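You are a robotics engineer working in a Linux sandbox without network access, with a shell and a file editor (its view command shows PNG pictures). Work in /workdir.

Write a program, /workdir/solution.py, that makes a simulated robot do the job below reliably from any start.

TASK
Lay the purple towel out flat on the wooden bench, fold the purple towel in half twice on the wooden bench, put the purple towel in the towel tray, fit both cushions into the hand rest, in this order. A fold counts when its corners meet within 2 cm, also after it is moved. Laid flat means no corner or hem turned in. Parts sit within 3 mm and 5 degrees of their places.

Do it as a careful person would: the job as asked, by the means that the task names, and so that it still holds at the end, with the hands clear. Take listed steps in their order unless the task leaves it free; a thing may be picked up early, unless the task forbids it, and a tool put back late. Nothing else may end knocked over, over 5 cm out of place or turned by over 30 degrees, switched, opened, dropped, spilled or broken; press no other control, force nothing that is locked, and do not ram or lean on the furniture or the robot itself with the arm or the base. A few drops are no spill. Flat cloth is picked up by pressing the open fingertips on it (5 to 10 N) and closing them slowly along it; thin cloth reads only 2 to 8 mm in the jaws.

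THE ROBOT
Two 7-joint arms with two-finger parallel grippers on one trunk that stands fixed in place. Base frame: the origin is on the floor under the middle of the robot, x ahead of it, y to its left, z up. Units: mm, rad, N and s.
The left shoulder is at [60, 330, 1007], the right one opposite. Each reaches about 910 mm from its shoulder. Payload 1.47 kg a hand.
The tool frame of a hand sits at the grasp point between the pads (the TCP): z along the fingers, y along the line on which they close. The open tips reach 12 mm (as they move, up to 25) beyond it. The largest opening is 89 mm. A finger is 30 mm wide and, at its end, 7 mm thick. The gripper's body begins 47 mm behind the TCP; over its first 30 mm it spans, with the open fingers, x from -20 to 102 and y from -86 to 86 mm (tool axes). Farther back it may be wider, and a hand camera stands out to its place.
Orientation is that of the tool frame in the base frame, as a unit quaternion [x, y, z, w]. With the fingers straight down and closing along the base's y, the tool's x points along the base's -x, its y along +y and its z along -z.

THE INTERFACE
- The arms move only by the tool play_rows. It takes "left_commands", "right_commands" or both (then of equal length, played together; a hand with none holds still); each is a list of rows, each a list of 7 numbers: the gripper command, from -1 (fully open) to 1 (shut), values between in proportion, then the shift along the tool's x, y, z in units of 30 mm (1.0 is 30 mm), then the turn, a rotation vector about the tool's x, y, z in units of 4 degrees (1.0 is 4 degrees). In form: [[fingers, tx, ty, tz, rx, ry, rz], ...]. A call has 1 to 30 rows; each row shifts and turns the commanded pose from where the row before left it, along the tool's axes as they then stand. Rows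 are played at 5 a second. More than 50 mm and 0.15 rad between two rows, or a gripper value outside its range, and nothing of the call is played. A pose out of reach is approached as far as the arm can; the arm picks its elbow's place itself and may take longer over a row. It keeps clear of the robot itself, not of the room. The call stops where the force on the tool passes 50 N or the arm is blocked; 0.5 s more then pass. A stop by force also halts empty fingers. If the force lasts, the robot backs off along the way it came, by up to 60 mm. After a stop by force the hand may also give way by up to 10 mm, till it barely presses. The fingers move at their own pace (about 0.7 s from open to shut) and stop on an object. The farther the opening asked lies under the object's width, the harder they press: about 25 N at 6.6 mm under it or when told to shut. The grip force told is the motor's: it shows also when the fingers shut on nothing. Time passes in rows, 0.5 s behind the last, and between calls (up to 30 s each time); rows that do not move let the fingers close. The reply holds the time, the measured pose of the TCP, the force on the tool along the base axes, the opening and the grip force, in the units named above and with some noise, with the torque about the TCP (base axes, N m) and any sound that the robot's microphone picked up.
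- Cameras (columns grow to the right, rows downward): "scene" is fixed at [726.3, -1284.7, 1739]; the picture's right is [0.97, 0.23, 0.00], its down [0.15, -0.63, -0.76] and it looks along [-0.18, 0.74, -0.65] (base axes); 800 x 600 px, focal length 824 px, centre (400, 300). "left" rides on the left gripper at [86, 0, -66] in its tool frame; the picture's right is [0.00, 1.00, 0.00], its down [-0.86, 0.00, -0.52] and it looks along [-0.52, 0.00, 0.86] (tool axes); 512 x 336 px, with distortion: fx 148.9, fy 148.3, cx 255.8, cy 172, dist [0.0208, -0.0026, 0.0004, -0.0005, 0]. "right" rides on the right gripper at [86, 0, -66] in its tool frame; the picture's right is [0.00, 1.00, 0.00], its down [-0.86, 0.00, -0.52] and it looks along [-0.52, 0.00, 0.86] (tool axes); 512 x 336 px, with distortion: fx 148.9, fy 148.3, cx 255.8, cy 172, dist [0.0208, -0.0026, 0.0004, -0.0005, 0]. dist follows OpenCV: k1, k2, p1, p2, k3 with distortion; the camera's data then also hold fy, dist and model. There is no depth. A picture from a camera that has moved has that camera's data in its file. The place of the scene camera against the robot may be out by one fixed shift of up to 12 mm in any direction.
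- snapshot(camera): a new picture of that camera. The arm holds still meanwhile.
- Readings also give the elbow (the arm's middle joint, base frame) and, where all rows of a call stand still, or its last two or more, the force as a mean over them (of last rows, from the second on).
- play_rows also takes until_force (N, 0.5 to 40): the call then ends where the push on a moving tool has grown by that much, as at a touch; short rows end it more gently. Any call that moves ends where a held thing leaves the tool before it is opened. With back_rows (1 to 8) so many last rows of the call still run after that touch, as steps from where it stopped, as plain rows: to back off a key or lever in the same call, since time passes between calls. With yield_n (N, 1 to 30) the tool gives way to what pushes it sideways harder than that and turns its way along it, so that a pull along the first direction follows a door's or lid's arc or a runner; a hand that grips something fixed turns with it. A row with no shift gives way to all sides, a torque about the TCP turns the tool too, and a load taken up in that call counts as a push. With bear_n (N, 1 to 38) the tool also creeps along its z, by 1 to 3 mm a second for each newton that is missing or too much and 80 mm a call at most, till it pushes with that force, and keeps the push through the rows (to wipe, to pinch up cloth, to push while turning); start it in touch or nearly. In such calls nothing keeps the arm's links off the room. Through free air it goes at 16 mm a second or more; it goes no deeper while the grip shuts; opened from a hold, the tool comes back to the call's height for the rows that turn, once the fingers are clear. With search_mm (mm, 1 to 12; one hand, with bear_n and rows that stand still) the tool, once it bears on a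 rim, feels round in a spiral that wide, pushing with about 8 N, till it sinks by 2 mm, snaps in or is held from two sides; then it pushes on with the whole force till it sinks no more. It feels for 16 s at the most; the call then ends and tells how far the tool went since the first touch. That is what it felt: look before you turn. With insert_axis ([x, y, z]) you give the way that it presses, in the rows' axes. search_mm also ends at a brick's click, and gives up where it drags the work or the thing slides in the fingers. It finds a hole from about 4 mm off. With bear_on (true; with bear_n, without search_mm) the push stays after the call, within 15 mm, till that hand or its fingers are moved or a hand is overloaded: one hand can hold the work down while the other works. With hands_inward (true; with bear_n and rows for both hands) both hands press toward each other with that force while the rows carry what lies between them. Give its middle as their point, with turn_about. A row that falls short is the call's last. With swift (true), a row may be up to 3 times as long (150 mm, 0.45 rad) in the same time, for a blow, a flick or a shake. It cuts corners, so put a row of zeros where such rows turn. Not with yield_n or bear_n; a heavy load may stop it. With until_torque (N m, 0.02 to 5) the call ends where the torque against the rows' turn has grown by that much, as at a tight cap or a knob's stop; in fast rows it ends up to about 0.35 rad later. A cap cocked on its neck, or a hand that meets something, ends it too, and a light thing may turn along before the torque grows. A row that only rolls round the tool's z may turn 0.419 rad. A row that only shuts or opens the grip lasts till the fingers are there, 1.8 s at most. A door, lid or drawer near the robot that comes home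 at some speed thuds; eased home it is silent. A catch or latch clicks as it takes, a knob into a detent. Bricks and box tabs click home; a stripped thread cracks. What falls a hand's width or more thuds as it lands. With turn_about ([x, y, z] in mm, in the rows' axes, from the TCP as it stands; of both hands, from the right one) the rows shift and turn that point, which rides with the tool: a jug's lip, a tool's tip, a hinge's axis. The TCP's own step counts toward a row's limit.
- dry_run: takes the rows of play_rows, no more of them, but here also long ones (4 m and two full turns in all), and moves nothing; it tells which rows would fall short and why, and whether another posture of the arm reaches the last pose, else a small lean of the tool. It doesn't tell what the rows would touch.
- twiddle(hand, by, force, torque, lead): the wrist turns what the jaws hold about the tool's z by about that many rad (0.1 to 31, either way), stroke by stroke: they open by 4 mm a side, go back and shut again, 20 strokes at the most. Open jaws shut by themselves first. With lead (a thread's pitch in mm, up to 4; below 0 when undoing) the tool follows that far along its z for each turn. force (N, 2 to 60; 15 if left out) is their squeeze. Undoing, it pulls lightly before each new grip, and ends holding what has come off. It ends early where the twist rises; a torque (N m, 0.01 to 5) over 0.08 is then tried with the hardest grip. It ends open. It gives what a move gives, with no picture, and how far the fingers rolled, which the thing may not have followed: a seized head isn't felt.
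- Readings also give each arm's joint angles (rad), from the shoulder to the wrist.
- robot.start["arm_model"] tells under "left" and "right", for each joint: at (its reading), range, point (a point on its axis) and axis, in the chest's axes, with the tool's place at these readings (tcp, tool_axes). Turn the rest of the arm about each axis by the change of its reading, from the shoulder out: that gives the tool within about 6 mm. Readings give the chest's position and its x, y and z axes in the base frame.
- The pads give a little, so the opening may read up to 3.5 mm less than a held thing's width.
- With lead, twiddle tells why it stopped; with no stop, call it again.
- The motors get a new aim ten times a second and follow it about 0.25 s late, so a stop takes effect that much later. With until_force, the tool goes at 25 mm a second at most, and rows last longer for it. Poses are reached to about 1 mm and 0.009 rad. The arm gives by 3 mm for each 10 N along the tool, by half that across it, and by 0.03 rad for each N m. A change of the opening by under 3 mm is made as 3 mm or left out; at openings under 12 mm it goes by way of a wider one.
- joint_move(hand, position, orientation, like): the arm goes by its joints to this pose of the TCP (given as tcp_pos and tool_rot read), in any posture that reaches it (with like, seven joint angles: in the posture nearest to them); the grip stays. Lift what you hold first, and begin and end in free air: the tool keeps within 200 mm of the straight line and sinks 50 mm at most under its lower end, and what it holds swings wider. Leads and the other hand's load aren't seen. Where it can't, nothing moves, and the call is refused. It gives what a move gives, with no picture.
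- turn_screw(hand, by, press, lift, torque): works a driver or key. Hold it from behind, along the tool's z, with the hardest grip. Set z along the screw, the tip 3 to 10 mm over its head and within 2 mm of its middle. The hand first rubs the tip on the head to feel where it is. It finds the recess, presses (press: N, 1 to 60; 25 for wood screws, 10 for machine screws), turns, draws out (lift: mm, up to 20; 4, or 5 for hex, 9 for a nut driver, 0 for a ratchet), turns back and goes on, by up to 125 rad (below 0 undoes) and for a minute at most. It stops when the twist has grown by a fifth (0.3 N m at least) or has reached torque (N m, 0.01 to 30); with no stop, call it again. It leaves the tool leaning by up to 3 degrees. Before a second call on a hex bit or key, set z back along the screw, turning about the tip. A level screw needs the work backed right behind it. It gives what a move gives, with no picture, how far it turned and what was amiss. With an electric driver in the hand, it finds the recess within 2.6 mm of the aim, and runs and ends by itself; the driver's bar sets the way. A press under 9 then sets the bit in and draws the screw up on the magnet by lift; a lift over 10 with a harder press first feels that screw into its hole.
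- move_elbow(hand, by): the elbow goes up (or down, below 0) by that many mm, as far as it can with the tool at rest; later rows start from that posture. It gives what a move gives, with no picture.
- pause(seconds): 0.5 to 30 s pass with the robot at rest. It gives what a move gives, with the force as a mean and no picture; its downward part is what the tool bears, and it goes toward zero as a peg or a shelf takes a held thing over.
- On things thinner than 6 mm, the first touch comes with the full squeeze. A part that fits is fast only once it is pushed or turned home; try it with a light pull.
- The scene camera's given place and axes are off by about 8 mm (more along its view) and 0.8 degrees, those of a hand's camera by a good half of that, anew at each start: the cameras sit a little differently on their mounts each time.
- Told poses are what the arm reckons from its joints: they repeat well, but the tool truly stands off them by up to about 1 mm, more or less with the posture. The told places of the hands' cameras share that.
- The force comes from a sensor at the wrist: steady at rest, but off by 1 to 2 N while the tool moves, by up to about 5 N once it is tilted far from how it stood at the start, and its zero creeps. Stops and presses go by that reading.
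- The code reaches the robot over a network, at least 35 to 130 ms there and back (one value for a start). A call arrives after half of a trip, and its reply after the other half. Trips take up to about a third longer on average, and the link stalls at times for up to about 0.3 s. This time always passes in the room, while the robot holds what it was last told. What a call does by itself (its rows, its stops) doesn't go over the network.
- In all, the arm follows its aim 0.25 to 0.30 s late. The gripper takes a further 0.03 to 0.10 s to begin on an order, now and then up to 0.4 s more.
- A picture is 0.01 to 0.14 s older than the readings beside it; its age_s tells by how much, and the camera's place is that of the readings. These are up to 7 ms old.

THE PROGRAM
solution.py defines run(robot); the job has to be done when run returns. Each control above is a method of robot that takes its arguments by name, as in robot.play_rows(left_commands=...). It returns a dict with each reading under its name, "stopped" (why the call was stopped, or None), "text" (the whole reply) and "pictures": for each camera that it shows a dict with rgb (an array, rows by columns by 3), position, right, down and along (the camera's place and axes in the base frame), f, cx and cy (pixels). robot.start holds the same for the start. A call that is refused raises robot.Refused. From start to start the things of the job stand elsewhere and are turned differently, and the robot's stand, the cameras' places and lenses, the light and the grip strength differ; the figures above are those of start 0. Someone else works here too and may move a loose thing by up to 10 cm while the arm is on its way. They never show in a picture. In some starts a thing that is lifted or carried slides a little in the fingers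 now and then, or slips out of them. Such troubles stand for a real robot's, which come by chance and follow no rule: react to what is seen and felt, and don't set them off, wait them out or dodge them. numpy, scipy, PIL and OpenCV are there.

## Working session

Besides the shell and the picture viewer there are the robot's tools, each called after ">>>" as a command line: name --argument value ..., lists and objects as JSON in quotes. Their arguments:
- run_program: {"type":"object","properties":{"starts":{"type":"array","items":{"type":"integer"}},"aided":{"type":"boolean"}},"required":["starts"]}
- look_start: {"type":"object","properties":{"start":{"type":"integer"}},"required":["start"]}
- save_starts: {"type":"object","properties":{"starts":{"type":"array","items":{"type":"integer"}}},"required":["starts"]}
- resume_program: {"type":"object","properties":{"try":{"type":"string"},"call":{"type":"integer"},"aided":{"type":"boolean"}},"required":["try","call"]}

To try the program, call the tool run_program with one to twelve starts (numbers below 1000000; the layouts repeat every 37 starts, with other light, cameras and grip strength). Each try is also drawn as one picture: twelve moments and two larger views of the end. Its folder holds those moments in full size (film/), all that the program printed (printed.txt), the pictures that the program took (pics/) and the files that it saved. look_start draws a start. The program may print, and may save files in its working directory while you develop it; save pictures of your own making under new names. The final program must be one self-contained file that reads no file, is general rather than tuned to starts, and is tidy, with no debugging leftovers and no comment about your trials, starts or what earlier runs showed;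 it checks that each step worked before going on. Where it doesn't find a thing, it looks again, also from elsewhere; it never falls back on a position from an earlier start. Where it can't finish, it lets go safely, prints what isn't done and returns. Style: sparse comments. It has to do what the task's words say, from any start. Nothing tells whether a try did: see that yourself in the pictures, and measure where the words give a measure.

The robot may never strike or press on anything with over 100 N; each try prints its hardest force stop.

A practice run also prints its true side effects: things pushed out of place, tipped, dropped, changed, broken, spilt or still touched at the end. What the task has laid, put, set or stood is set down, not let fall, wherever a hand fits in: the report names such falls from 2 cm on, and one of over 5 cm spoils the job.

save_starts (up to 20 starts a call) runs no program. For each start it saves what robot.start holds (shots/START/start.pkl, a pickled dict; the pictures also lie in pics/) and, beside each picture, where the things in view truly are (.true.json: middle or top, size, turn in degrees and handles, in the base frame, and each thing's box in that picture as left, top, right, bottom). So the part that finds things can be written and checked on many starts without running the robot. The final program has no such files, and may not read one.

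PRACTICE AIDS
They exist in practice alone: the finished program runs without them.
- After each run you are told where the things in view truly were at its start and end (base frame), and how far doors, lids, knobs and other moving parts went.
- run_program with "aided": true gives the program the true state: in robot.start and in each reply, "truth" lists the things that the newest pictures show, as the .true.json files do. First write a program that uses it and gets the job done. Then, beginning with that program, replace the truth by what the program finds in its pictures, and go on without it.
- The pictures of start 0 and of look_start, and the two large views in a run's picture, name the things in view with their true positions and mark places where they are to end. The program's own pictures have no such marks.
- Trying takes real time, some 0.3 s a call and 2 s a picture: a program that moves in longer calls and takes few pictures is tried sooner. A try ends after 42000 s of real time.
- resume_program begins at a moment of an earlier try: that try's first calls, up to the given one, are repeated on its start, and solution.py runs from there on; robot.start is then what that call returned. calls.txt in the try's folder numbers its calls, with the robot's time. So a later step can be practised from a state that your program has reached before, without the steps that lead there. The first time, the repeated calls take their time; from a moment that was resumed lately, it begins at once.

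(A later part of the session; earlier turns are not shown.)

```bash
cd /workdir && cat src/c_towel.py
```

```text
class Tip:
    """A point of the towel's outline that sticks out; grade tells how much it looks like a flat corner."""

    def __init__(self, line, index):
        self.index = index
        self.point = line[index]
        arms = [line[(index + sign * np.arange(6, 40)) % len(line)] for sign in (-1, 1)]
        fits = [fit_line(arm) for arm in arms]
        self.hems = np.array([fit[1] for fit in fits])
        self.angle = np.degrees(np.arccos(np.clip(self.hems[0] @ self.hems[1], -1, 1)))
        self.out = across(unit(self.hems[0] - self.hems[1]))
        blunt = 20.0
        if 25 < self.angle < 150:
            apex = crossing(*fits[0][:2], *fits[1][:2])
            blunt = norm(line - apex).min()
            if blunt < 6:
                self.point = apex
        self.runs = [straight_run(line, index, sign) for sign in (-1, 1)]
        flaw = ((self.angle - 90) / 13) ** 2 + (max(blunt - 2.5, 0) / 2.5) ** 2
        flaw += sum((max(fit[2] - 0.35, 0) / 0.6) ** 2 for fit in fits)
        self.grade = np.exp(-flaw / 2) * (0.4 + 0.6 * min(min(self.runs) / 90, 1))
        self.long, self.sure, self.slant, self.white = 0, 0.0, 45, False

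    def read_stripes(self, spots, slopes, rim, band):
        """The long hem crosses the stripes, and how far off the first one lies tells a corner from the end of a fold."""
        near = slopes[norm(spots - self.point) < 135]
        votes = ((near @ self.hems.T) ** 2).sum(0)
        self.long = int(votes.argmax())
        self.sure = abs(votes[0] - votes[1]) / (votes.sum() + 4) * min(self.grade / 0.4, 1)
        sign = 2 * self.long - 1
        along, short = ((self.index + way * np.arange(140)) % len(rim) for way in (sign, -sign))
        first = 20 + np.argmax(np.r_[band[along[20:]], True])
        self.white = rim[short[10:70]].mean() > 0.85
        if self.white:
            self.grade *= max(np.exp(-((first - FIRST_STRIPE[1]) / 11) ** 2), 0.6 if first > 60 else 0.2)
        elif band[short[20:min(self.runs[1 - self.long], 100)]].any():
            self.grade *= 0.15
        else:
            self.grade *= max(np.exp(-((first - FIRST_STRIPE[0]) / 8) ** 2), 0.45 if self.runs[self.long] < min(first, 95) else 0.15)

    def side(self, length):
        """Which of the two hems has this length."""
        return self.long if length == LONG else 1 - self.long

    def points_at(self, other, length, within):
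        off = wrap(bearing(other.point - self.point) - bearing(self.hems[self.side(length)]))
        return np.exp(-(off / within) ** 2)

    def hem_end(self, line, most):
        """The farthest place at which the long hem lies single."""
        sign, run = 2 * self.long - 1, self.runs[self.long]
        kink = Tip(line, (self.index + sign * run) % len(line))
        bend = 180 - kink.angle if kink.hems.sum(0) @ kink.out < 0 else 0
        clear = run - 35 if bend < 50 else max(run - 35 - 45 / np.tan(np.radians(max(180 - 2 * bend, 5))), 2 * run - 425)
        end = Tip(line, (self.index + sign * int(min(clear, most))) % len(line))
        end.out, end.slant, end.grade = unit(end.out + 0.3 * self.hems[self.long]), 17, 0.4
        return end


def straight_run(line, index, sign):
    """How far the outline goes on from a point without a kink."""
    ahead = line[(index + sign * np.arange(4, min(len(line), 470))) % len(line)]
    heading = np.unwrap(bearing(ahead[14:] - ahead[:-14]), period=360)
    kinks = np.flatnonzero((np.abs(heading[14:] - heading[:-14]) > 19) | (np.abs(heading[14:] - heading[0]) > 40))
    return 4 + (kinks[0] + 21 if len(kinks) else len(ahead))


class Towel:
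    """The towel as one picture shows it from above."""

    def __init__(self, plan, mask, pale):
        self.plan, self.mask, self.pale = plan, mask, pale
        self.line = plan.outline(mask)
        self.middle = plan.xy[mask].mean(0)
        self.area = mask.sum() * plan.cell ** 2
        turn = wrap(bearing(np.roll(self.line, -13, 0) - self.line) - bearing(self.line - np.roll(self.line, 13, 0)))
        peaks = np.flatnonzero((turn == ndimage.maximum_filter1d(turn, 31, mode="wrap")) & (turn > 30))
        self.tips = [Tip(self.line, k) for k in peaks]
        slopes = np.stack(np.gradient(ndimage.gaussian_filter(pale.astype(float), 2)), -1)[mask]
        inward = across(unit(np.roll(self.line, -5, 0) - np.roll(self.line, 5, 0)))
        rim, band = (plan.at(pale, self.line + depth * inward) > 0.5 for depth in (6, 14))
        for tip in self.tips:
            tip.read_stripes(plan.xy[mask], slopes, rim, band)

    def white(self, start, end):
        """How much of the hem between two corners is white."""
        inward = unit(self.middle - (start + end) / 2)
        return float(self.plan.at(self.pale, np.linspace(start, end, 40) + np.arange(3, 20)[:, None, None] * inward).mean())

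    def quad(self):
        """Near left, near right, far right and far left corner, and how far the outline strays from that figure."""
        line = self.line
        ends = [np.argmax(line @ ray(way)) for way in (135, -135, -45, 45)]
        sides = [line[(a + np.arange((b - a) % len(line))) % len(line)] for a, b in zip(ends, np.roll(ends, -1))]
        if min(len(side) for side in sides) < 70:
            return line[ends], np.inf
        corners = np.array([crossing(*fit_line(sides[k - 1][-90:-8])[:2], *fit_line(sides[k][8:90])[:2]) for k in range(4)])
        bows = [np.abs((side - a) @ across(unit(b - a))).max() for side, a, b in zip(sides, corners, np.roll(corners, -1, 0))]
        return corners, max(0.6 * max(bows), max(norm(line - corner).min() for corner in corners))

    def shaped(self, size, within, flaw, fill):
        """The corners, if the outline is a rectangle of that size (across and along the robot's view)."""
        corners, stray = self.quad()
        sides = norm(corners - np.roll(corners, -1, 0))
        note("sides", sides, round(stray, 1), round(self.area / np.prod(size), 2))  # dev
        fits = (np.abs(sides - np.tile(size, 2)) < np.tile(within, 2)).all()
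        return corners if fits and stray < flaw and self.area > fill * np.prod(size) else None


def cloth_masks(plan, tray=None):
    """Where the plan shows the towel, and where its stripes; in the tray, which is as pale, only those between purple count."""
    core = opened(plan.purple, 2)
    level = np.median(plan.light[core]) if core.any() else 0
    pale = plan.seen & (plan.blue > 0.15) & (plan.red < -0.05) & (plan.blue < 0.42) & (plan.light > level - 0.15)
    dyed = plan.seen & (plan.blue > 0.25) & (plan.red < 0.09) & (plan.light > level - 1.1)
    if tray:
        pale &= (tray.gap(plan.xy) > 8) | closed(core, 9)
        dyed &= (tray.gap(plan.xy) > 8) | plan.purple
    mask = closed(opened((pale & grown(core, 26)) | (dyed & grown(core, 6)), 1), 2)
    return mask, opened(pale & mask & (plan.red < -0.1), 2)


def towel_in(view, z, tray=None):
    rough = Plan(view, (150, -800), (1000, 750), z, 4.0)
    parts = blobs(closed(opened(rough.purple, 1), 5), 300)
    if not parts:
        return None
    spots = rough.xy[parts[0]]
    plan = Plan(view, spots.min(0) - 50, spots.max(0) + 50, z)
    mask, pale = cloth_masks(plan, tray)
    mask = ndimage.binary_fill_holes(blobs(mask, 1)[0])
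    return Towel(plan, mask, pale & mask)


def corner_in(view, z, guess, outs):
    """The towel's corner near a guess, from the reach of its two hems; the guess if they are not plain to see."""
    plan = Plan(view, guess - 60, guess + 60, z, 0.5)
    offsets, reach = (plan.xy[cloth_masks(plan)[0]] - guess) @ np.transpose(outs), np.zeros(2)
    for k in (0, 1, 0, 1):
        band = offsets[(np.abs(offsets[:, 1 - k] - reach[1 - k] + 14) < 6) & (offsets[:, k] < 35), k]
        if len(band) < 400:
            return guess
        reach[k] = np.sort(band)[-96] + 0.5
    return guess + np.linalg.solve(outs, reach) if np.abs(reach).max() < 30 else guess


def stripe_in(plan, origin, along, near, far):
    """How far from the origin the last stripe crosses a lane between near and far, or None."""
    steps = np.arange(near, far, 0.5)
    lane = origin + steps[:, None, None] * along + np.arange(-8, 9)[:, None] * across(along)
    pale = plan.at(cloth_masks(plan)[1], lane).mean(1)
    bands = blobs(pale[None] > 0.4, 5)
    return max((np.average(steps, weights=pale * band[0]) for band in bands if band.sum() < 34), default=None)


def stagger_in(view, z, corner, outs):
    """How far the top layer stops short of the outermost one, at both hems of a corner; its edge shows as a sharp shade."""
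    plan, steps = Plan(view, corner - 90, corner + 90, z, 0.5), np.arange(-60, 40, 0.5)
    outer, top = np.zeros((2, 2))
    for k in (0, 1, 0, 1):
        lane = corner + steps[:, None, None] * outs[k] + (outer[1 - k] - np.arange(28, 40))[:, None] * outs[1 - k]
        light, purple = (plan.at(layer, lane).mean(1) for layer in (plan.light, plan.purple))
        drop = light[:-8] - light[8:]
        edges = steps[4:-4][(drop > 0.1) & (drop == ndimage.maximum_filter1d(drop, 9))]
        last = max(steps[purple > 0.5], default=np.nan)
        if not abs(last) < 39:
            return np.full(2, np.inf)
        outer[k] = max([last, *edges[edges < last + 15]])
        top[k] = min([outer[k], *edges[edges > outer[k] - 45]])
    return outer - top
```

```bash
cd /workdir && cat src/g_cloth.py
```

```text
class Bite:
    """A pinch at the cloth's edge: the inner finger stands depth inside it, the outer one just off it."""

    def __init__(self, edge, inward, depth, lean=0.0):
        self.still, self.lean = inward, inward * lean
        self.opening = depth + 11
        self.start = edge + inward * (depth - self.opening / 2)
        self.spot = edge + inward * (depth - 2)
        self.turn = bearing(inward) + 90

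    def astride(self, tip, depth):
        """Sets the fingers down on both sides of a tip instead."""
        self.start = self.spot = tip.point - depth * tip.out
        self.still, self.turn = np.zeros(2), self.turn - 90


class Cloth:
    """Finds the towel and lays it out flat."""

    def __init__(self, cell):
        self.cell = cell
        self.middle = np.array([460.0, 200.0])
        self.tray = None
        self.held_at = []
        self.missed = []
        self.heaped = True
        self.spreads = []

    def look(self, layers=1):
        cell, height = self.cell, 380 if layers == 1 else 300
        for _ in range(5):
            aim = np.clip(self.middle, (420, -550), (600, 200))
            towel = towel_in(cell.look(HANDS[int(aim[1] < -130)], aim, height), cell.top + 5 * layers, self.tray)
            if towel is None:
                self.middle, height = np.array([500.0, -400 if aim[1] > -130 else 100]), 400
                continue
            self.middle = (towel.line.min(0) + towel.line.max(0)) / 2
            if (np.abs(np.clip(self.middle, (420, -550), (600, 200)) - aim) < (60, 170)).all():
                note_towel(towel)  # dev
                return towel
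        raise Unfinished("the towel is not in sight")

    def pinch(self, bites, layers=1):
        """Presses the open fingertips on the cloth and sweeps its edge up; lets go again unless every hand holds some."""
        cell, sides = self.cell, {hand: bite.still for hand, bite in bites.items()}
        for hand, bite in bites.items():
            cell.jaws[hand] = opening = bite.opening
        if cell.travel({hand: cell.over(b.start, 8 + 4 * layers + 0.4 * norm(b.lean), b.turn, b.lean) for hand, b in bites.items()}):
            cell.grip(bites, *[opening] * 5, bear_n=5 + 2 * layers)
            note("press")  # dev
            close_up(bites, "press", layers)  # dev
            cell.sweep(sides, opening, 0, bear_n=5 + 2 * layers)
            note("shut")  # dev
            close_up(bites, "shut", layers)  # dev
        missed = [bite.spot for hand, bite in bites.items() if not 5 * layers - 3 < cell.width(hand) < 25]
        self.missed = self.missed[-3:] + missed if missed else []
        if missed:
            self.let_go(sides)
        return not missed

    def holds(self, hands):
        return all(self.cell.width(hand) > 1.2 for hand in hands)

    def let_go(self, sides):
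        """Opens away from the side on which the cloth lies."""
        self.cell.sweep(sides, min(map(self.cell.width, sides)), 50)
        note("opened")  # dev
        self.cell.shift(sides, [0, 0, 75], 26)
        note("released")  # dev

    def misses(self, tip):
        return sum(norm(tip.point - 25 * tip.out - spot) < 25 for spot in self.missed)

    def strain(self, hand, tip):
        """How much the arm falls short of a tip with its fingers upright."""
        return max(12 - slack(hand, self.cell.over(tip.point - 13 * tip.out, 106, 0)), 0)

    def reaches(self, hand, tip):
        return self.strain(hand, tip) < 42

    def bite(self, hand, tip):
        """A narrow tip is taken astride, and so is one that the hand has to lean toward; a miss changes the way."""
        bite = Bite(tip.point, -tip.out, 45)
        bite.lean = self.cell.stretched(hand, bite.start, 106, 0)[4:]
        narrow, far = tip.grade < 0.3 and tip.angle < 82, bite.lean @ tip.out > 4
        if tip.slant == 45 and (narrow or far) != (self.misses(tip) % 2 == 1):
            bite.astride(tip, 13 if narrow else 18)
        return bite

    def lane(self, hand):
        """The two ends of the stretch along which one hand trails the towel."""
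        y = self.cell.place[1]
        return np.array([[460, 240], [470, y - 200]] if hand == "left" else [[460, y - 200], [480, 70]])

    def drag(self, towel, tip):
        """Pulls the heap out along the bench by one tip; anything else is hung out by it first."""
        cell, hand = self.cell, "left" if self.reaches("left", tip) and tip.point[1] > -235 else "right"
        bite, (origin, goal) = self.bite(hand, tip), self.lane(hand)
        direct = self.heaped and hand == "left" and min(towel.middle[1], bite.spot[1]) > goal[1] + 150
        pull = unit(goal - (towel.middle if direct else origin))
        swing = wrap(bearing(pull) - bearing(tip.out))
        bite.turn += wrist_turns({hand: [(bite.spot, bite.turn), (goal, bite.turn + swing)]})[hand]
        note("drag", hand, bite.spot, goal, round(bite.turn), round(swing), bite.still.any(), direct)  # dev
        self.held_at, self.spreads = [], []
        if not self.pinch({hand: bite}):
            return
        if direct:
            way = [(bite.spot + 0.15 * (goal - bite.spot), 60, 0.3), (goal - 40 * pull, 60, 1), (goal, 10, 1)]
            cell.move({hand: [cell.stretched(hand, p, z, bite.turn + swing * part) for p, z, part in way]}, 35)
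        else:
            above = [460, np.clip(towel.middle[1], -150, 240) if hand == "left" else min(towel.middle[1], -50)]
            askew = -np.sign(bite.turn + swing - heading(hand, origin)) * P.get("askew", 0)
            cell.move({hand: cell.stretched(hand, above, 400, bite.turn + (swing + askew) / 2)}, 35)
            self.trail(hand, bite.turn + swing, askew)
        note("dragged")  # dev
        self.heaped = False
        self.held_at = [cell.at(hand)[:2] + pull * 20] if self.holds([hand]) and tip.grade > 0.3 else []
        self.middle = goal - 170 * pull
        self.let_go({hand: -pull * norm(bite.still)})

    def trail(self, hand, turn, askew=0.0):
        """Lets the towel hang free from one hand, then lays it down across the bench; laid askew, it hides fewer corners."""
        origin, goal = self.lane(hand)
        way = [(1, 490, 1), (1, 455, 1), (0.35, 175, 1), (0.1, 70, 0.3), (0, 10, 0)]
        if self.holds([hand]):
            self.cell.move({hand: [self.cell.stretched(hand, goal + back * (origin - goal), height, turn + askew * part)
                                   for back, height, part in way]}, 35)

    def spread(self, towel, tips, length):
        """Lifts a hem by two places, pulls it taut and lays the towel down away from the robot."""
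        cell, tips, drop = self.cell, dict(zip(HANDS, tips)), LONG + SHORT - length
        # Held by a short hem, the towel is laid aslant, so that both hands can get at a long one next.
        angle, end = (0, cell.place + (110, 0)) if length == LONG else (20, np.array([755, 76 + cell.place[1] / 3]))
        flips = (towel.middle - tips["left"].point) @ across(tips["left"].point - tips["right"].point) < 0
        bites, swings, stations = {hand: self.bite(hand, tip) for hand, tip in tips.items()}, {}, {}
        span = min(norm(bites["left"].spot - bites["right"].spot) + 5, length - 65)
        for hand, side in SIDE.items():
            tip, bite = tips[hand], bites[hand]
            out = angle + side * (180 - tip.slant if flips else tip.slant)
            swings[hand] = wrap(out - bearing(tip.out)) + side * 2 * tip.slant * flips
            way = cell.place + side * span / 2 * ray(angle + 90) - bite.spot
            stations[hand] = [(bite.spot + way * part, bite.turn + swings[hand] * part) for part in (0, 0.5, 1)]
        for hand, extra in wrist_turns(stations).items():
            bites[hand].turn += extra
        note("spread", [(b.spot, round(b.turn), round(swings[h]), b.still.any(), tips[h].slant) for h, b in bites.items()], length, flips)  # dev
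        self.held_at, self.spreads = [], self.spreads + [length]
        if not self.pinch(bites):
            return

        def through(span, *stations, **options):
            cell.move({hand: [cell.stretched(hand, end + turned(np.array([-back, aside + side * span / 2]), angle), height,
                                             bites[hand].turn + swings[hand] * part, -ray(angle) * max(height - 35, 0) / 11)
                              for back, aside, height, part in stations] for hand, side in SIDE.items()}, **options)
            return self.holds(HANDS)

        # A hem held by one corner only is drawn toward that corner, so that its loose end trails out.
        toward = np.sign(tips["left"].slant - tips["right"].slant)
        last = np.clip(end[1] + toward * (LONG - 50 - span) / 2, -span / 2 - 10, span / 2 + 10) - end[1] if toward else 0
        first = last - 90 * toward
        held = through(span, (drop + 40, first, drop + 10, 0.8), step=40)
        note("lifted")  # dev
        held = held and through(span + 40 if toward else length - 35, (drop + 40, first, drop + 10, 0.8), step=5, until_force=3)
        note("taut")  # dev
        span = norm(cell.at("left")[:2] - cell.at("right")[:2]) - 6
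        if held:
            through(span, (drop + 30, first, drop - 30, 0.9), (75, last - 30 * toward, 35, 1), (0, last, 11, 1), step=25)
        note("laid")  # dev
        self.middle = cell.place
        holding = [hand for hand in HANDS if self.holds([hand])]
        if len(holding) == 1 and cell.at(holding[0])[2] > cell.top + 90:
            hand, other = holding[0], HANDS[holding[0] == "left"]
            cell.jaws[other] = OPEN
            cell.move({other: cell.parked(other)})
            self.trail(hand, cell.at(hand)[3])
            return self.let_go({hand: np.subtract(*self.lane(hand))})
        outward = {hand: ray(angle + side * tips[hand].slant) for hand, side in SIDE.items()}
        self.held_at = [cell.at(hand)[:2] + 25 * outward[hand] for hand in holding if tips[hand].slant == 45]
        self.let_go({hand: -outward[hand] * norm(bites[hand].still) for hand in HANDS})

    def just_held(self, tip):
        return max([1 - norm(tip.point - p) / 150 for p in self.held_at if norm(tip.point - p) < 45], default=0)

    def trust(self, tip):
        return max(tip.grade, 0.4 * self.just_held(tip)) * 0.7 ** self.misses(tip)

    def edges(self, towel):
        """Pairs of places on one hem, with that hem's length and how much a spread by them promises."""
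        for a in (tip for tip in towel.tips if tip.sure > 0.3):
            for b, length in product(towel.tips, (LONG, SHORT)):
                gap, seen = norm(a.point - b.point), a.runs[a.side(length)]
                at_fold = abs(seen - gap) < 25 and seen < length - 30 and b.grade < 0.4
                if 0.65 * length < gap < length + 15 and not at_fold:
                    worth = 1 if length == LONG else 0.1 if self.spreads[-1:] == [SHORT] else 0.6
                    likely = max(self.trust(b), 0.5 * (seen > length - 30 and b.angle < 140) * 0.7 ** self.misses(b))
                    if b.sure > 0.3 and (a.white == b.white) != (length == SHORT):
                        likely *= 0.3
                    facing = a.points_at(b, length, 28) * (1 - b.sure * (1 - b.points_at(a, length, 35)))
                    yield a, b, length, worth * self.trust(a) * likely * facing * min(gap / (length - 30), 1) ** 2
            if 250 < a.runs[a.long] < LONG - 15:
                b = a.hem_end(towel.line, LONG if towel.area > 0.65 * LONG * SHORT else 225)
                gap = norm(a.point - b.point)
                yield a, b, LONG, self.trust(a) * 0.7 ** self.misses(b) * (gap > 215) * (0.04 + gap / 1700)

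    def best_edge(self, towel):
        best, choice = 0.07, None
        for a, b, length, score in self.edges(towel):
            for tips in ((a, b), (b, a)):
                room = elbow_room(*(tip.point - 30 * tip.out for tip in tips))
                merit = score * (1 - max(map(self.strain, HANDS, tips)) / 100)
                if merit > best and room > 140 and all(map(self.reaches, HANDS, tips)):
                    best, choice = merit, (tips, length)
        return choice

    def best_tip(self, towel):
        def merit(tip):
            if self.heaped and towel.area < 0.33 * LONG * SHORT:
                return (0.3 * tip.grade + (tip.point - towel.middle) @ ray(-15) / 100) * 0.7 ** self.misses(tip)
            return self.trust(tip) * (1 - 0.5 * self.just_held(tip)) + norm(tip.point - towel.middle) / 1000 * 0.7 ** self.misses(tip)
        tips = [tip for tip in towel.tips if any(self.reaches(hand, tip) for hand in HANDS)]
        if not tips:
            raise Unfinished("the towel is out of reach")
        return max(tips, key=merit)

    def open_up(self, towel):
        """One step toward flat; after several spreads in vain the towel is hung out by a corner."""
        edge = len(self.spreads) < 6 and self.best_edge(towel)
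        if edge:
            self.spread(towel, *edge)
        else:
            self.drag(towel, self.best_tip(towel))
```

```bash
cd /workdir && cat src/d_arms.py src/f_cell.py
```

```text
def pose(point, turn, lean=(0, 0)):
    """TCP, bearing of the camera side, and the fingers' lean from straight down (degrees toward x and y)."""
    return np.r_[point, turn, lean].astype(float)


def frame(at):
    lean = Rotation.from_rotvec([at[5], -at[4], 0], degrees=True)
    return (lean * Rotation.from_euler("xz", [180, at[3]], degrees=True)).as_matrix()


def shifted(at, by):
    return at + np.r_[by, np.zeros(6 - len(by))]


def tip_length(opening):
    return float(np.interp(opening, [0, 20, 40, 60, 89], [24.4, 25, 24, 20.9, 12.1]))


def heading(hand, point):
    return bearing(np.asarray(point)[:2] - SHOULDER[hand][:2])


def wrist_turn(hand, point, turn, period=180, near=None):
    """The equivalent turn that is nearest to the middle of the wrist's range."""
    near = heading(hand, point) if near is None else near
    return near + wrap(turn - near, period)


def hand_gap(p, t, q, u):
    """How far apart two hands stay, seen from above, at these points and turns."""
    discs, radii = np.array([[0, 0], [78, 0], [0, 35], [0, -35]]), np.array([48, 36, 30, 30])
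    return (norm((p + turned(discs, t))[:, None] - q - turned(discs, u)) - radii - radii[:, None]).min()


def wrist_turns(grips):
    """Half turns to add to each hand's (point, turn) stations, to spare the wrists and keep the hands apart."""
    def strain(extra):
        ways = [[(np.asarray(p), t + e) for p, t in way] for way, e in zip(grips.values(), extra)]
        rolls = [[abs(t - heading(hand, p)) for p, t in way] for hand, way in zip(grips, ways)]
        cost = sum(max(roll) + 10 * max(max(roll) - 125, 0) + 100 * max(roll[0] - 160, 0) for roll in rolls)
        return cost + sum(30 * max(40 - hand_gap(*a, *b), 0) for a, b in (zip(*ways) if len(ways) == 2 else ()))
    return dict(zip(grips, min(product(range(-540, 541, 180), repeat=len(grips)), key=strain)))


def wrist(hand, at):
    """The wrist's place, seen from the shoulder."""
    return at[:3] - 247 * frame(at)[:, 2] - SHOULDER[hand]


def slack(hand, at):
    """How much of the arm's length is left at this pose."""
    axis, reach = frame(at)[:, 2], wrist(hand, at)
    along = reach @ axis
    return 630 - np.hypot(along, norm(reach - along * axis) - 76)


def twist(hand, angles):
    """How far the upper arm is turned from its best set, which keeps the left elbow off the wall; a tenth of a wrist roll goes into it."""
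    return angles[2] - 0.1 * angles[6] - (0.3 if hand == "left" else 0)


def elbow_room(left, right):
    """How far apart the arms stay, seen from above, with the hands at these spots."""
    lines = [np.linspace(SHOULDER[hand][:2], spot, 40) for hand, spot in zip(HANDS, (left, right))]
    return norm(lines[0][:, None] - lines[1]).min()


class Arms:
    def __init__(self, robot):
        self.robot = robot
        self.state = robot.start
        self.model = robot.start["arm_model"]
        self.jaws = {hand: OPEN for hand in HANDS}

    def read(self, hand, name):
        return np.array(self.state[f"{hand}_{name}"], float)

    def at(self, hand):
        point = self.read(hand, "tcp_pos")
        axes = Rotation.from_quat(self.read(hand, "tool_rot")).as_matrix()
        lean = unit(axes[:2, 2]) * np.degrees(np.arccos(np.clip(-axes[2, 2], -1, 1)))
        upright = Rotation.from_rotvec([-lean[1], lean[0], 0], degrees=True).as_matrix() @ axes
        roll = np.degrees(self.read(hand, "joint angles")[6]) * (1 if hand == "left" else -1)
        return pose(point, wrist_turn(hand, point, bearing(upright[:, 0]), 360, heading(hand, point) + roll), lean)

    def swivel(self, hand):
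        """Degrees by which the elbow has swung out of the arm's upright plane."""
        axis = unit(wrist(hand, self.at(hand)))
        side = unit(np.cross(axis, [0, 0, 1]))
        elbow = self.read(hand, "elbow") - SHOULDER[hand]
        return abs(bearing([elbow @ np.cross(side, axis), elbow @ side]))

    def posture(self, hand, at):
        """Joint angles for a pose with the elbow on top."""
        model = {key: np.array(value) for key, value in self.model[hand].items()}

        def misfit(angles):
            point, axes = model["tcp"], model["tool_axes"].T
            turns = Rotation.from_rotvec(model["axis"] * (angles - model["at"])[:, None]).as_matrix()
            for turn, pivot in zip(turns[::-1], model["point"][::-1]):
                point, axes = turn @ (point - pivot) + pivot, turn @ axes
            return np.r_[point + (0, 0, SHOULDER[hand][2]) - at[:3], 300 * (axes - frame(at)).ravel(), 50 * twist(hand, angles)]

        side, way = 1 if hand == "left" else -1, heading(hand, at)
        return least_squares(misfit, np.radians([-side * way, 15, 0, 100, 0, 70, side * (at[3] - way)])).x

    def raise_elbow(self, hand):
        """Brings the elbow back on top; for free air only."""
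        if self.swivel(hand) > 28 or not -0.14 < twist(hand, self.read(hand, "joint angles")) < 0.3:
            note("raise", hand, round(self.swivel(hand)), round(twist(hand, self.read(hand, "joint angles")), 2))  # dev
            try:
                self.state = self.robot.joint_move(
                    hand=hand, position=self.read(hand, "tcp_pos").tolist(),
                    orientation=self.read(hand, "tool_rot").tolist(), like=self.posture(hand, self.at(hand)).tolist())
            except self.robot.Refused:
                self.state = self.robot.move_elbow(hand=hand, by=250)
                note("refused", hand)  # dev

    def play(self, rows, **options):
        self.state = self.robot.play_rows(**{f"{hand}_commands": rows[hand] for hand in rows}, **options)
        return not self.state["stopped"]

    def row(self, hand, start=None, end=None):
        step = np.zeros(6)
        if start is not None:
            axes = frame(start)
            step[:3] = axes.T @ (end[:3] - start[:3]) / 30
            step[3:] = Rotation.from_matrix(axes.T @ frame(end)).as_rotvec(degrees=True) / 4
        return [float(np.clip(1 - 2 * self.jaws[hand] / OPEN, -1, 1))] + step.tolist()

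    def move(self, ways, step=45, **options):
        """Takes the hands together through their poses; False if something stopped them."""
        ways = {hand: np.vstack([self.at(hand), way]) for hand, way in ways.items()}
        legs = np.abs(np.diff(list(ways.values()), axis=1))
        cost = np.maximum(norm(legs[..., :3]) / step, (legs[..., 3] + norm(legs[..., 4:])) / 7.5).max(0)
        clock = np.r_[0, np.cumsum(np.maximum(np.ceil(cost), 1))]
        ticks = np.arange(clock[-1] + 1)
        ways = {hand: np.stack([np.interp(ticks, clock, c) for c in way.T], -1) for hand, way in ways.items()}
        first = 0
        while first < len(ticks) - 1:
            low = [hand for hand in ways if self.swivel(hand) > 35]
            for hand in low:
                note("swivel", hand, self.swivel(hand), self.at(hand))  # dev
                self.state = self.robot.move_elbow(hand=hand, by=250)
            count = 5 if any(self.swivel(hand) > 35 for hand in low) else 30
            parts = {hand: way[first:first + count + 1] for hand, way in ways.items()}
            if not self.play({h: [self.row(h, a, b) for a, b in zip(p, p[1:])] for h, p in parts.items()}, **options):
                return False
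            first += count
        return True

    def trace(self, ways, openings):
        """One row for each pose, with its own opening."""
        rows = {hand: [] for hand in ways}
        for hand, way in ways.items():
            for start, end, self.jaws[hand] in zip([self.at(hand), *way], way, openings):
                rows[hand].append(self.row(hand, start, end))
        return self.play(rows)

    def shift(self, hands, by, step=45, **options):
        return self.move({hand: shifted(self.at(hand), by) for hand in hands}, step, **options)

    def grip(self, hands, *openings, **options):
        rows = {hand: [] for hand in hands}
        for opening in openings:
            for hand in hands:
                self.jaws[hand] = opening
                rows[hand].append(self.row(hand))
        return self.play(rows, **options)

    def sweep(self, still, start, end, **options):
        """Opens or shuts the jaws step by step, while the finger on the given side stays where it is."""
        stages = np.linspace(max(start, 4), max(end, 4), 5)
        rows = {}
        for hand, side in still.items():
            at = self.at(hand)
            axis = frame(at)[:, 1]
            step = shifted(at, axis * np.sign(axis[:2] @ side) * (stages[0] - stages[1]) / 2)
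            rows[hand] = []
            for k, opening in enumerate([start, *stages[1:-1], end]):
                self.jaws[hand] = opening
                rows[hand].append(self.row(hand, at, step) if k < 4 else self.row(hand))
        return self.play(rows, **options)

    def width(self, hand):
        return float(self.read(hand, "gripper_width"))


OVERVIEWS = [(690, -430), (500, -480), (760, -250), (680, -640), (520, -220)]


class Unfinished(Exception):
    pass


class Cell(Arms):
    """The arms with their cameras, over the bench."""

    def __init__(self, robot):
        super().__init__(robot)
        self.mount = {hand: calibrate(robot.start["pictures"][hand]) for hand in HANDS}
        self.top = 750.0
        self.place = np.array([565.0, 50.0])

    def picture(self, hand):
        return View(self.robot.snapshot(camera=hand)["pictures"][hand], self.mount[hand])

    def over(self, xy, height, turn, lean=(0, 0)):
        """Pose with the shut fingertips at this height over the bench."""
        at = pose(raised(xy, self.top + height), turn, lean)
        return shifted(at, -frame(at)[:, 2] * tip_length(0))

    def stretched(self, hand, xy, height, turn, lean=(0, 0)):
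        """Like over, but leaning away from the shoulder as far as it takes to get there."""
        way = heading(hand, xy)
        turn = np.clip(turn, way - 160, way + 160)
        poses = [self.over(xy, height + 0.3 * more, turn, lean + ray(way) * more) for more in range(0, 50, 3)]
        return next((at for at in poses if slack(hand, at) > 12), poses[-1])

    def viewpoint(self, hand, xy, height):
        """Pose from which the camera takes in the bench round a spot, with the arm neither folded nor stretched."""
        def tilted(tilt):
            at = pose(np.zeros(3), 0, (tilt, 0))
            ahead = height * np.tan(np.radians(max(12 - tilt, 0)))
            return shifted(at, raised(xy + (ahead, 0), self.top + height) - frame(at) @ LENS)

        def strain(at):
            return abs(at[4] - 12) + max(400 - norm(wrist(hand, at)[:2]), 0) + max(10 - slack(hand, at), 0)

        at = min(map(tilted, range(-12, 34, 3)), key=strain)
        while slack(hand, at) < 5:
            at = shifted(at, np.outer([-10, 0, 1.5], ray(heading(hand, at))).ravel())
        return at

    def parked(self, hand):
        return pose([450, 290, self.top + 420], 0, (0, 20)) if hand == "left" else pose([450, -500, self.top + 380], 0)

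    def travel(self, goals, clear=130):
        """Goes to the goals by a way above all that stands on the bench; a hand with no goal parks."""
        goals = {hand: goals.get(hand, self.parked(hand)) for hand in HANDS}
        rise, across_to = {}, {}
        for hand, goal in goals.items():
            rise[hand], across_to[hand] = self.at(hand), goal.copy()
            for at in (rise[hand], across_to[hand]):
                at[2] = max(at[2], self.top + clear)
        if max(rise[hand][2] - self.at(hand)[2] for hand in HANDS) > 10:
            self.move(rise)
        for hand in HANDS:
            self.raise_elbow(hand)
        if not self.move(across_to):
            return False
        for hand in HANDS:
            self.raise_elbow(hand)
        down = {hand: goal for hand, goal in goals.items() if goal[2] < across_to[hand][2]}
        return not down or self.move(down)

    def look(self, hand, xy, height):
        self.jaws = {hand: OPEN for hand in HANDS}
        self.travel({hand: self.viewpoint(hand, np.asarray(xy, float), height)})
        return self.picture(hand)

    def locate(self, finder, name, height, hint=None):
        """Looks for a thing, from elsewhere if need be, until it is seen lying right under the camera."""
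        spots = list(OVERVIEWS)
        for _ in range(len(spots) + 6):
            if hint is None and not spots:
                break
            view = self.look("right", spots.pop(0), 360) if hint is None else self.look("right", hint, height)
            box = finder(view, self.top)
            if box is not None and hint is not None and norm(box.middle - hint) < 12:
                return box, view
            hint = None if box is None else box.middle
        raise Unfinished(f"the {name} is not in sight")

    def survey(self):
        """Feels the bench's height at a bare spot, and chooses the place for the towel clear of the other things."""
        view = self.look("right", (560, -200), 370)
        plan = Plan(view, (330, -600), (800, 300), self.top + 15, 3.0)
        room = ndimage.distance_transform_edt(np.pad(closed(plan.wood, 2), 1))[1:-1, 1:-1] * plan.cell
        merit = 5 * np.minimum(room, 80) - norm(plan.xy - (510, -130))
        spot = plan.xy[np.unravel_index(merit.argmax(), merit.shape)]
        self.jaws["right"] = 0
        self.travel({"right": self.over(spot, 70, 0)})
        if self.move({"right": self.over(spot, -75, 0)}, 5, until_force=5):
            raise Unfinished("the bench was not felt")
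        self.grip(["right"], *[0] * 5, bear_n=5)
        self.top = self.at("right")[2] - tip_length(0)
        note("survey", spot, round(self.top, 2))  # dev
        note("touch")  # dev
        things = opened(plan.grey | plan.pink | plan.gold, 2) & ~grown(opened(plan.purple, 1), 10) & (plan.xy[..., 1] < 0)
        edge = max([plan.xy[blob][:, 1].max() for blob in blobs(things, 100)], default=-200)
        self.place[1] = np.clip(edge + 270, 35, 110)
        note("place", self.place, edge)  # dev
```

```bash
cd /workdir && cat dev/hooks.py dev/e15.py dev/z_run.py dev/build.py; cat /tmp/m.py; cat /tmp/ed.py
```

```text
import pickle, time, builtins, traceback
LOG = open('log.txt', 'a', buffering=1)
np.set_printoptions(precision=1, suppress=True, linewidth=220, legacy='1.25')
DEV = {'cell': None, 'n': 0, 'calls': 0, 't0': time.time()}
def log(*a): builtins.print(*a, file=LOG)
def thing(name):
    return [o for o in DEV.get('truth') or [] if o['name'] == name]
def tw():
    t = thing('purple towel')
    return 'T %s open %.2f top %d' % (np.array(t[0]['own_corners']).astype(int).tolist(), t[0]['lies_open'], t[0]['top_z']) if t else ''
def note(tag, *a):
    c = DEV['cell']
    if a:
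        log('*', tag, *a); return
    log('[%d] %s t=%.1f wall=%d' % (DEV['calls'], tag, c.state.get('time_s', 0), time.time() - DEV['t0']),
        *['%s %s sw%d F%s w%.1f g%.0f' % (h[0], c.at(h), c.swivel(h), c.read(h, 'contact_force'), c.width(h), c.read(h, 'gripper_force')) for h in HANDS if c.at(h)[2] < 950 or c.jaws[h] < 20])
    if P.get('things'): log('      ', things())
    elif tw(): log('      ', tw())
def things():
    R = thing('hand rest')
    if R: DEV['rest'] = R[0]
    R = DEV.get('rest')
    if not R: return 'Q'
    c = np.array(R['centre'][:2])
    return 'Q rest %s %s t%s ' % (R['centre'], R['yaw'], R['tilt']) + ' '.join('c%s %s t%s rel%s' % (o['centre'], o['yaw'], o['tilt'], turned(np.array(o['centre'][:2]) - c, -R['yaw'])) for o in thing('cushion'))
def keep_pic(name):
    DEV['k'] = DEV.get('k', 0) + 1
    keep('p%02d_%s' % (DEV['k'], name), (DEV['pic'], DEV.get('truth'), DEV['mount']))
def keep(name, obj):
    pickle.dump(obj, open(name + '.pkl', 'wb'))
def note_towel(t):
    DEV['n'] += 1
    keep('v%02d' % DEV['n'], (DEV['pic'], DEV.get('truth'), DEV['mount']))
    log('[%d] look v%02d area %.2f' % (DEV['calls'], DEV['n'], t.area / 112000), [(tp.point.astype(int).tolist(), round(float(tp.grade), 2)) for tp in t.tips])
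    if tw(): log('      ', tw())
class Spy:
    def __init__(s, robot):
        s._r = robot; s.start = robot.start; s.Refused = robot.Refused
        DEV['truth'] = robot.start.get('truth')
    def __getattr__(s, name):
        f = getattr(s._r, name)
        def call(**k):
            r = f(**k); DEV['calls'] += 1
            if r.get('truth'): DEV['truth'] = r['truth']
            if r.get('left_elbow') is not None and r['left_elbow'][1] > 345 and DEV['calls'] > 2: log('   TXT[%d] elbow' % DEV['calls'], np.array(r['left_elbow']), np.array(r['left_tcp_pos']), np.degrees(r['left_joint angles']))
            if name == 'snapshot':
                DEV['pic'] = r['pictures'][k['camera']]
                DEV['mount'] = DEV['cell'].mount.get(k['camera']) if DEV['cell'] else None
            else:
                extra = [l[:200] for l in r['text'].split('\n') if l and not l.startswith(('time_s', 'left_', 'right_', 'chest', 'left joints', 'right joints', 'hardest press', 'stops so far'))]
                extra = [e if 'as much as was asked' not in e else 'touch' for e in extra]
                extra = [e for e in extra if name != 'move_elbow' or 'out of reach' not in e]
                if extra: log('   TXT[%d]' % DEV['calls'], extra)
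            return r
        return call
_init = Cell.__init__
def _cell_init(self, robot):
    DEV['cell'] = self
    resumed = robot.start.get('time_s', 1) != 0
    if resumed:
        first = pickle.load(open('/workdir/shots/%d/start.pkl' % START, 'rb'))
        robot.start['pictures'] = first['pictures']; robot.start['arm_model'] = first['arm_model']
        if not robot.start.get('truth'): robot.start['truth'] = robot.snapshot(camera='scene').get('truth')
    _init(self, Spy(robot))
    if resumed:
        self.jaws = {h: (self.width(h) if self.width(h) > 12 else 0) for h in HANDS}
        self.jaws = {h: (OPEN if w > 86 else w) for h, w in self.jaws.items()}
    log('mount', self.mount)
    keep('mount', self.mount)
Cell.__init__ = _cell_init
def shot(cam, name):
    r = DEV['cell'].robot.snapshot(camera=cam)
    keep(name, (r['pictures'][cam], DEV.get('truth'), DEV['cell'].mount.get(cam)))

def corners(): return np.array(thing('purple towel')[0]['own_corners'])
import os
START=int(os.getcwd().split('start')[-1].split('_')[0])
P={}

def crn(tag=''):
    shot('scene', 'tmp'); C = corners().astype(float); D = norm(C[:, None, :2] - C[:, :2])
    log('R', tag, 'spread %.0f rel %s z %s' % (D.max(), (C - C[C[:, 2].argmin()])[:, :2].astype(int).tolist(), (C[:, 2] - 740).astype(int).tolist()), 'at', C.mean(0)[:2])
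def snap(cam, name):
    from PIL import Image
    r = DEV['cell'].robot.snapshot(camera=cam); DEV['s'] = DEV.get('s', 0) + 1
    Image.fromarray(r['pictures'][cam]['rgb']).save('s%02d_%s.png' % (DEV['s'], name))
def close_up(hands, tag, layers):
    if sys._getframe(1).f_code.co_name == 'fold' or sys._getframe(2).f_code.co_name == 'fold':
        for h in hands:
            DEV['cell'].picture(h); DEV['c'] = DEV.get('c', 0) + 1
            keep('c%02d_%s%d%s' % (DEV['c'], tag, layers, h[0]), (DEV['pic'], DEV.get('truth'), DEV['mount'], DEV['cell'].at(h)))
import sys
def rel(tag):
    C = corners().astype(float); o = DEV.setdefault('order', None)
    if o is None:
        first = np.argmin(C[:, 2]); o = DEV['order'] = [first, 3 - first, (3 - first) ^ 1, first ^ 1]
    D = norm(C[:, None, :2] - C[:, :2])
    log('S', tag, 'spread %.0f' % D.max(), 'at', C[o[0], :2], (C[o[1:]] - C[o[0]])[:, :2].astype(int).tolist(), 'z', (C[o, 2] - 740).astype(int).tolist(), 'top', thing('purple towel')[0]['top_z'] - 740)
_note = note
def note(tag, *a):
    _note(tag, *a)
    if not a and DEV.get('carry') and thing('purple towel'): rel(tag)
def inspect(cell, hand, corner, out, name):
    cell.jaws[hand] = OPEN
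    turn = wrist_turn(hand, corner, bearing(out), 360)
    at = pose(raised(corner + 20 * out - 86 * ray(turn), cell.top + 85), turn)
    cell.travel({hand: at}); cell.picture(hand); keep_pic(name)
_carry = Folder.carry
def trial(self, corners, tray):
    cell = self.cell; DEV['carry'] = 1; log('V', P['high'], P['aside'], P['over'])
    _carry(self, corners, tray)
    tray = cell.locate(tray_in, 'tray', 260, tray.middle)[0]; keep_pic('tray'); note('last')
    inspect(cell, 'right', corners_now().mean(0)[:2], ray(135), 'stack')
    raise Unfinished('all')
corners_now = corners
Folder.carry = trial
_look = Cloth.look
def timed(self, *a):
    if self.cell.state['time_s'] > LIMIT: raise Unfinished('time')
    return _look(self, *a)
Cloth.look = timed
def run(robot):
    n = ORDER.index(START)
    P.update(lax=15, pre=(3, 0), rel1=((0, 8, 1), (22, 10, -2), (12, 16, 0))[n % 3], rel2=(22, 3, -9), high=(48, 58)[n % 2], aside=(52, 52, 40, 40)[n % 4], over=(18, 18, 12, 12)[n % 4])
    cell = Cell(robot); log('place', P)
    try:
        cell.survey()
        Folder(cell).stow()
    except Unfinished as e:
        log('STOWED', e)
    except Exception:
        log(traceback.format_exc())
    note('end')
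ORDER = [1, 2, 4, 7, 9, 11, 16, 18, 20, 22, 25, 29]; LIMIT = 260


def run(robot):
    cell, left_to_do = Cell(robot), ["the towel is not folded twice and in its tray", "the cushions are not both in the hand rest"]
    try:
        cell.survey()
        tray = Folder(cell).stow()
        left_to_do.pop(0)
        Fitter(cell, tray).fit()
        left_to_do.pop(0)
    except (Unfinished, robot.Refused) as reason:
        print(f"Stopped, as {reason}: {' and '.join(left_to_do)}.")
    cell.withdraw()
import sys,glob,re
# usage: build.py [devfile ...]   (none: final)
src=''.join(open(f).read() for f in sorted(glob.glob('/workdir/src/[a-z]_*.py')))
if len(sys.argv)>1:
    src+='\n\n'+open('/workdir/dev/hooks.py').read()
    for f in sys.argv[1:]:
        if f!='-': src+='\n\n'+open(f).read()
else:
    src=''.join(l for l in src.splitlines(True) if not l.rstrip().endswith('# dev'))
compile(src,'solution.py','exec')
open('/workdir/solution.py','w').write(src)
print(len(src.splitlines()),'lines')
__name__='x'
exec(open('/workdir/dev/mock.py').read())
DEV['calls']=0
p,t,mm=load(sorted(glob.glob('/workdir/runs/027_start3/v0*.pkl'))[-2]); tw=towel_in(View(p,mm),750)
for f in sorted(glob.glob('/workdir/runs/027_start*/v0*.pkl')):
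    p,t,mm=load(f); w=towel_in(View(p,mm),750); C=w.shaped((LONG + 2, 136), (18, 17), 12, 0.9)
    if C is not None: print(f[14:],w.white(C[0],C[3]),w.white(*C[1:3]))
for r1,(py,dx) in zip(((0,8,1),(22,10,-2),(12,16,0)),((35,0),(20,25),(110,0))):
    P.update(rel1=r1,rel2=(22,3,-9),aside=52,over=18)
    m,c=fresh(py); k=Folder(c); C=np.array([[425,200],[425,-200],[705,-200],[705,200.]])+(dx,py)
    k.fold_forward(C); report(m,'fold1'); m.reset(); C[2:,0]=565+dx; m.held=10; k.fold_across(tw,C); report(m,'fold2'); C[[0,3],1]=py
    for mid in ((378,-354),(506,-558),(378,-558)):
        m.reset(); m.held=15; k.carry(C,Box(mid,8,TRAY[:2],22)); report(m,'carry')
def sub(f,a,b,n=1):
    s=open(f).read(); assert s.count(a)>=1,(f,a); open(f,'w').write(s.replace(a,b) if n==0 else s.replace(a,b,n))
def between(f,a,b,new):
    s=open(f).read(); i=s.index(a); j=s.index(b,i) if b else len(s); open(f,'w').write(s[:i]+new+s[j:])
g='src/g_cloth.py'; h='src/h_fold.py'; ct='src/c_towel.py'; ce='src/f_cell.py'; ar='src/d_arms.py'; cu='src/i_cushions.py'
```

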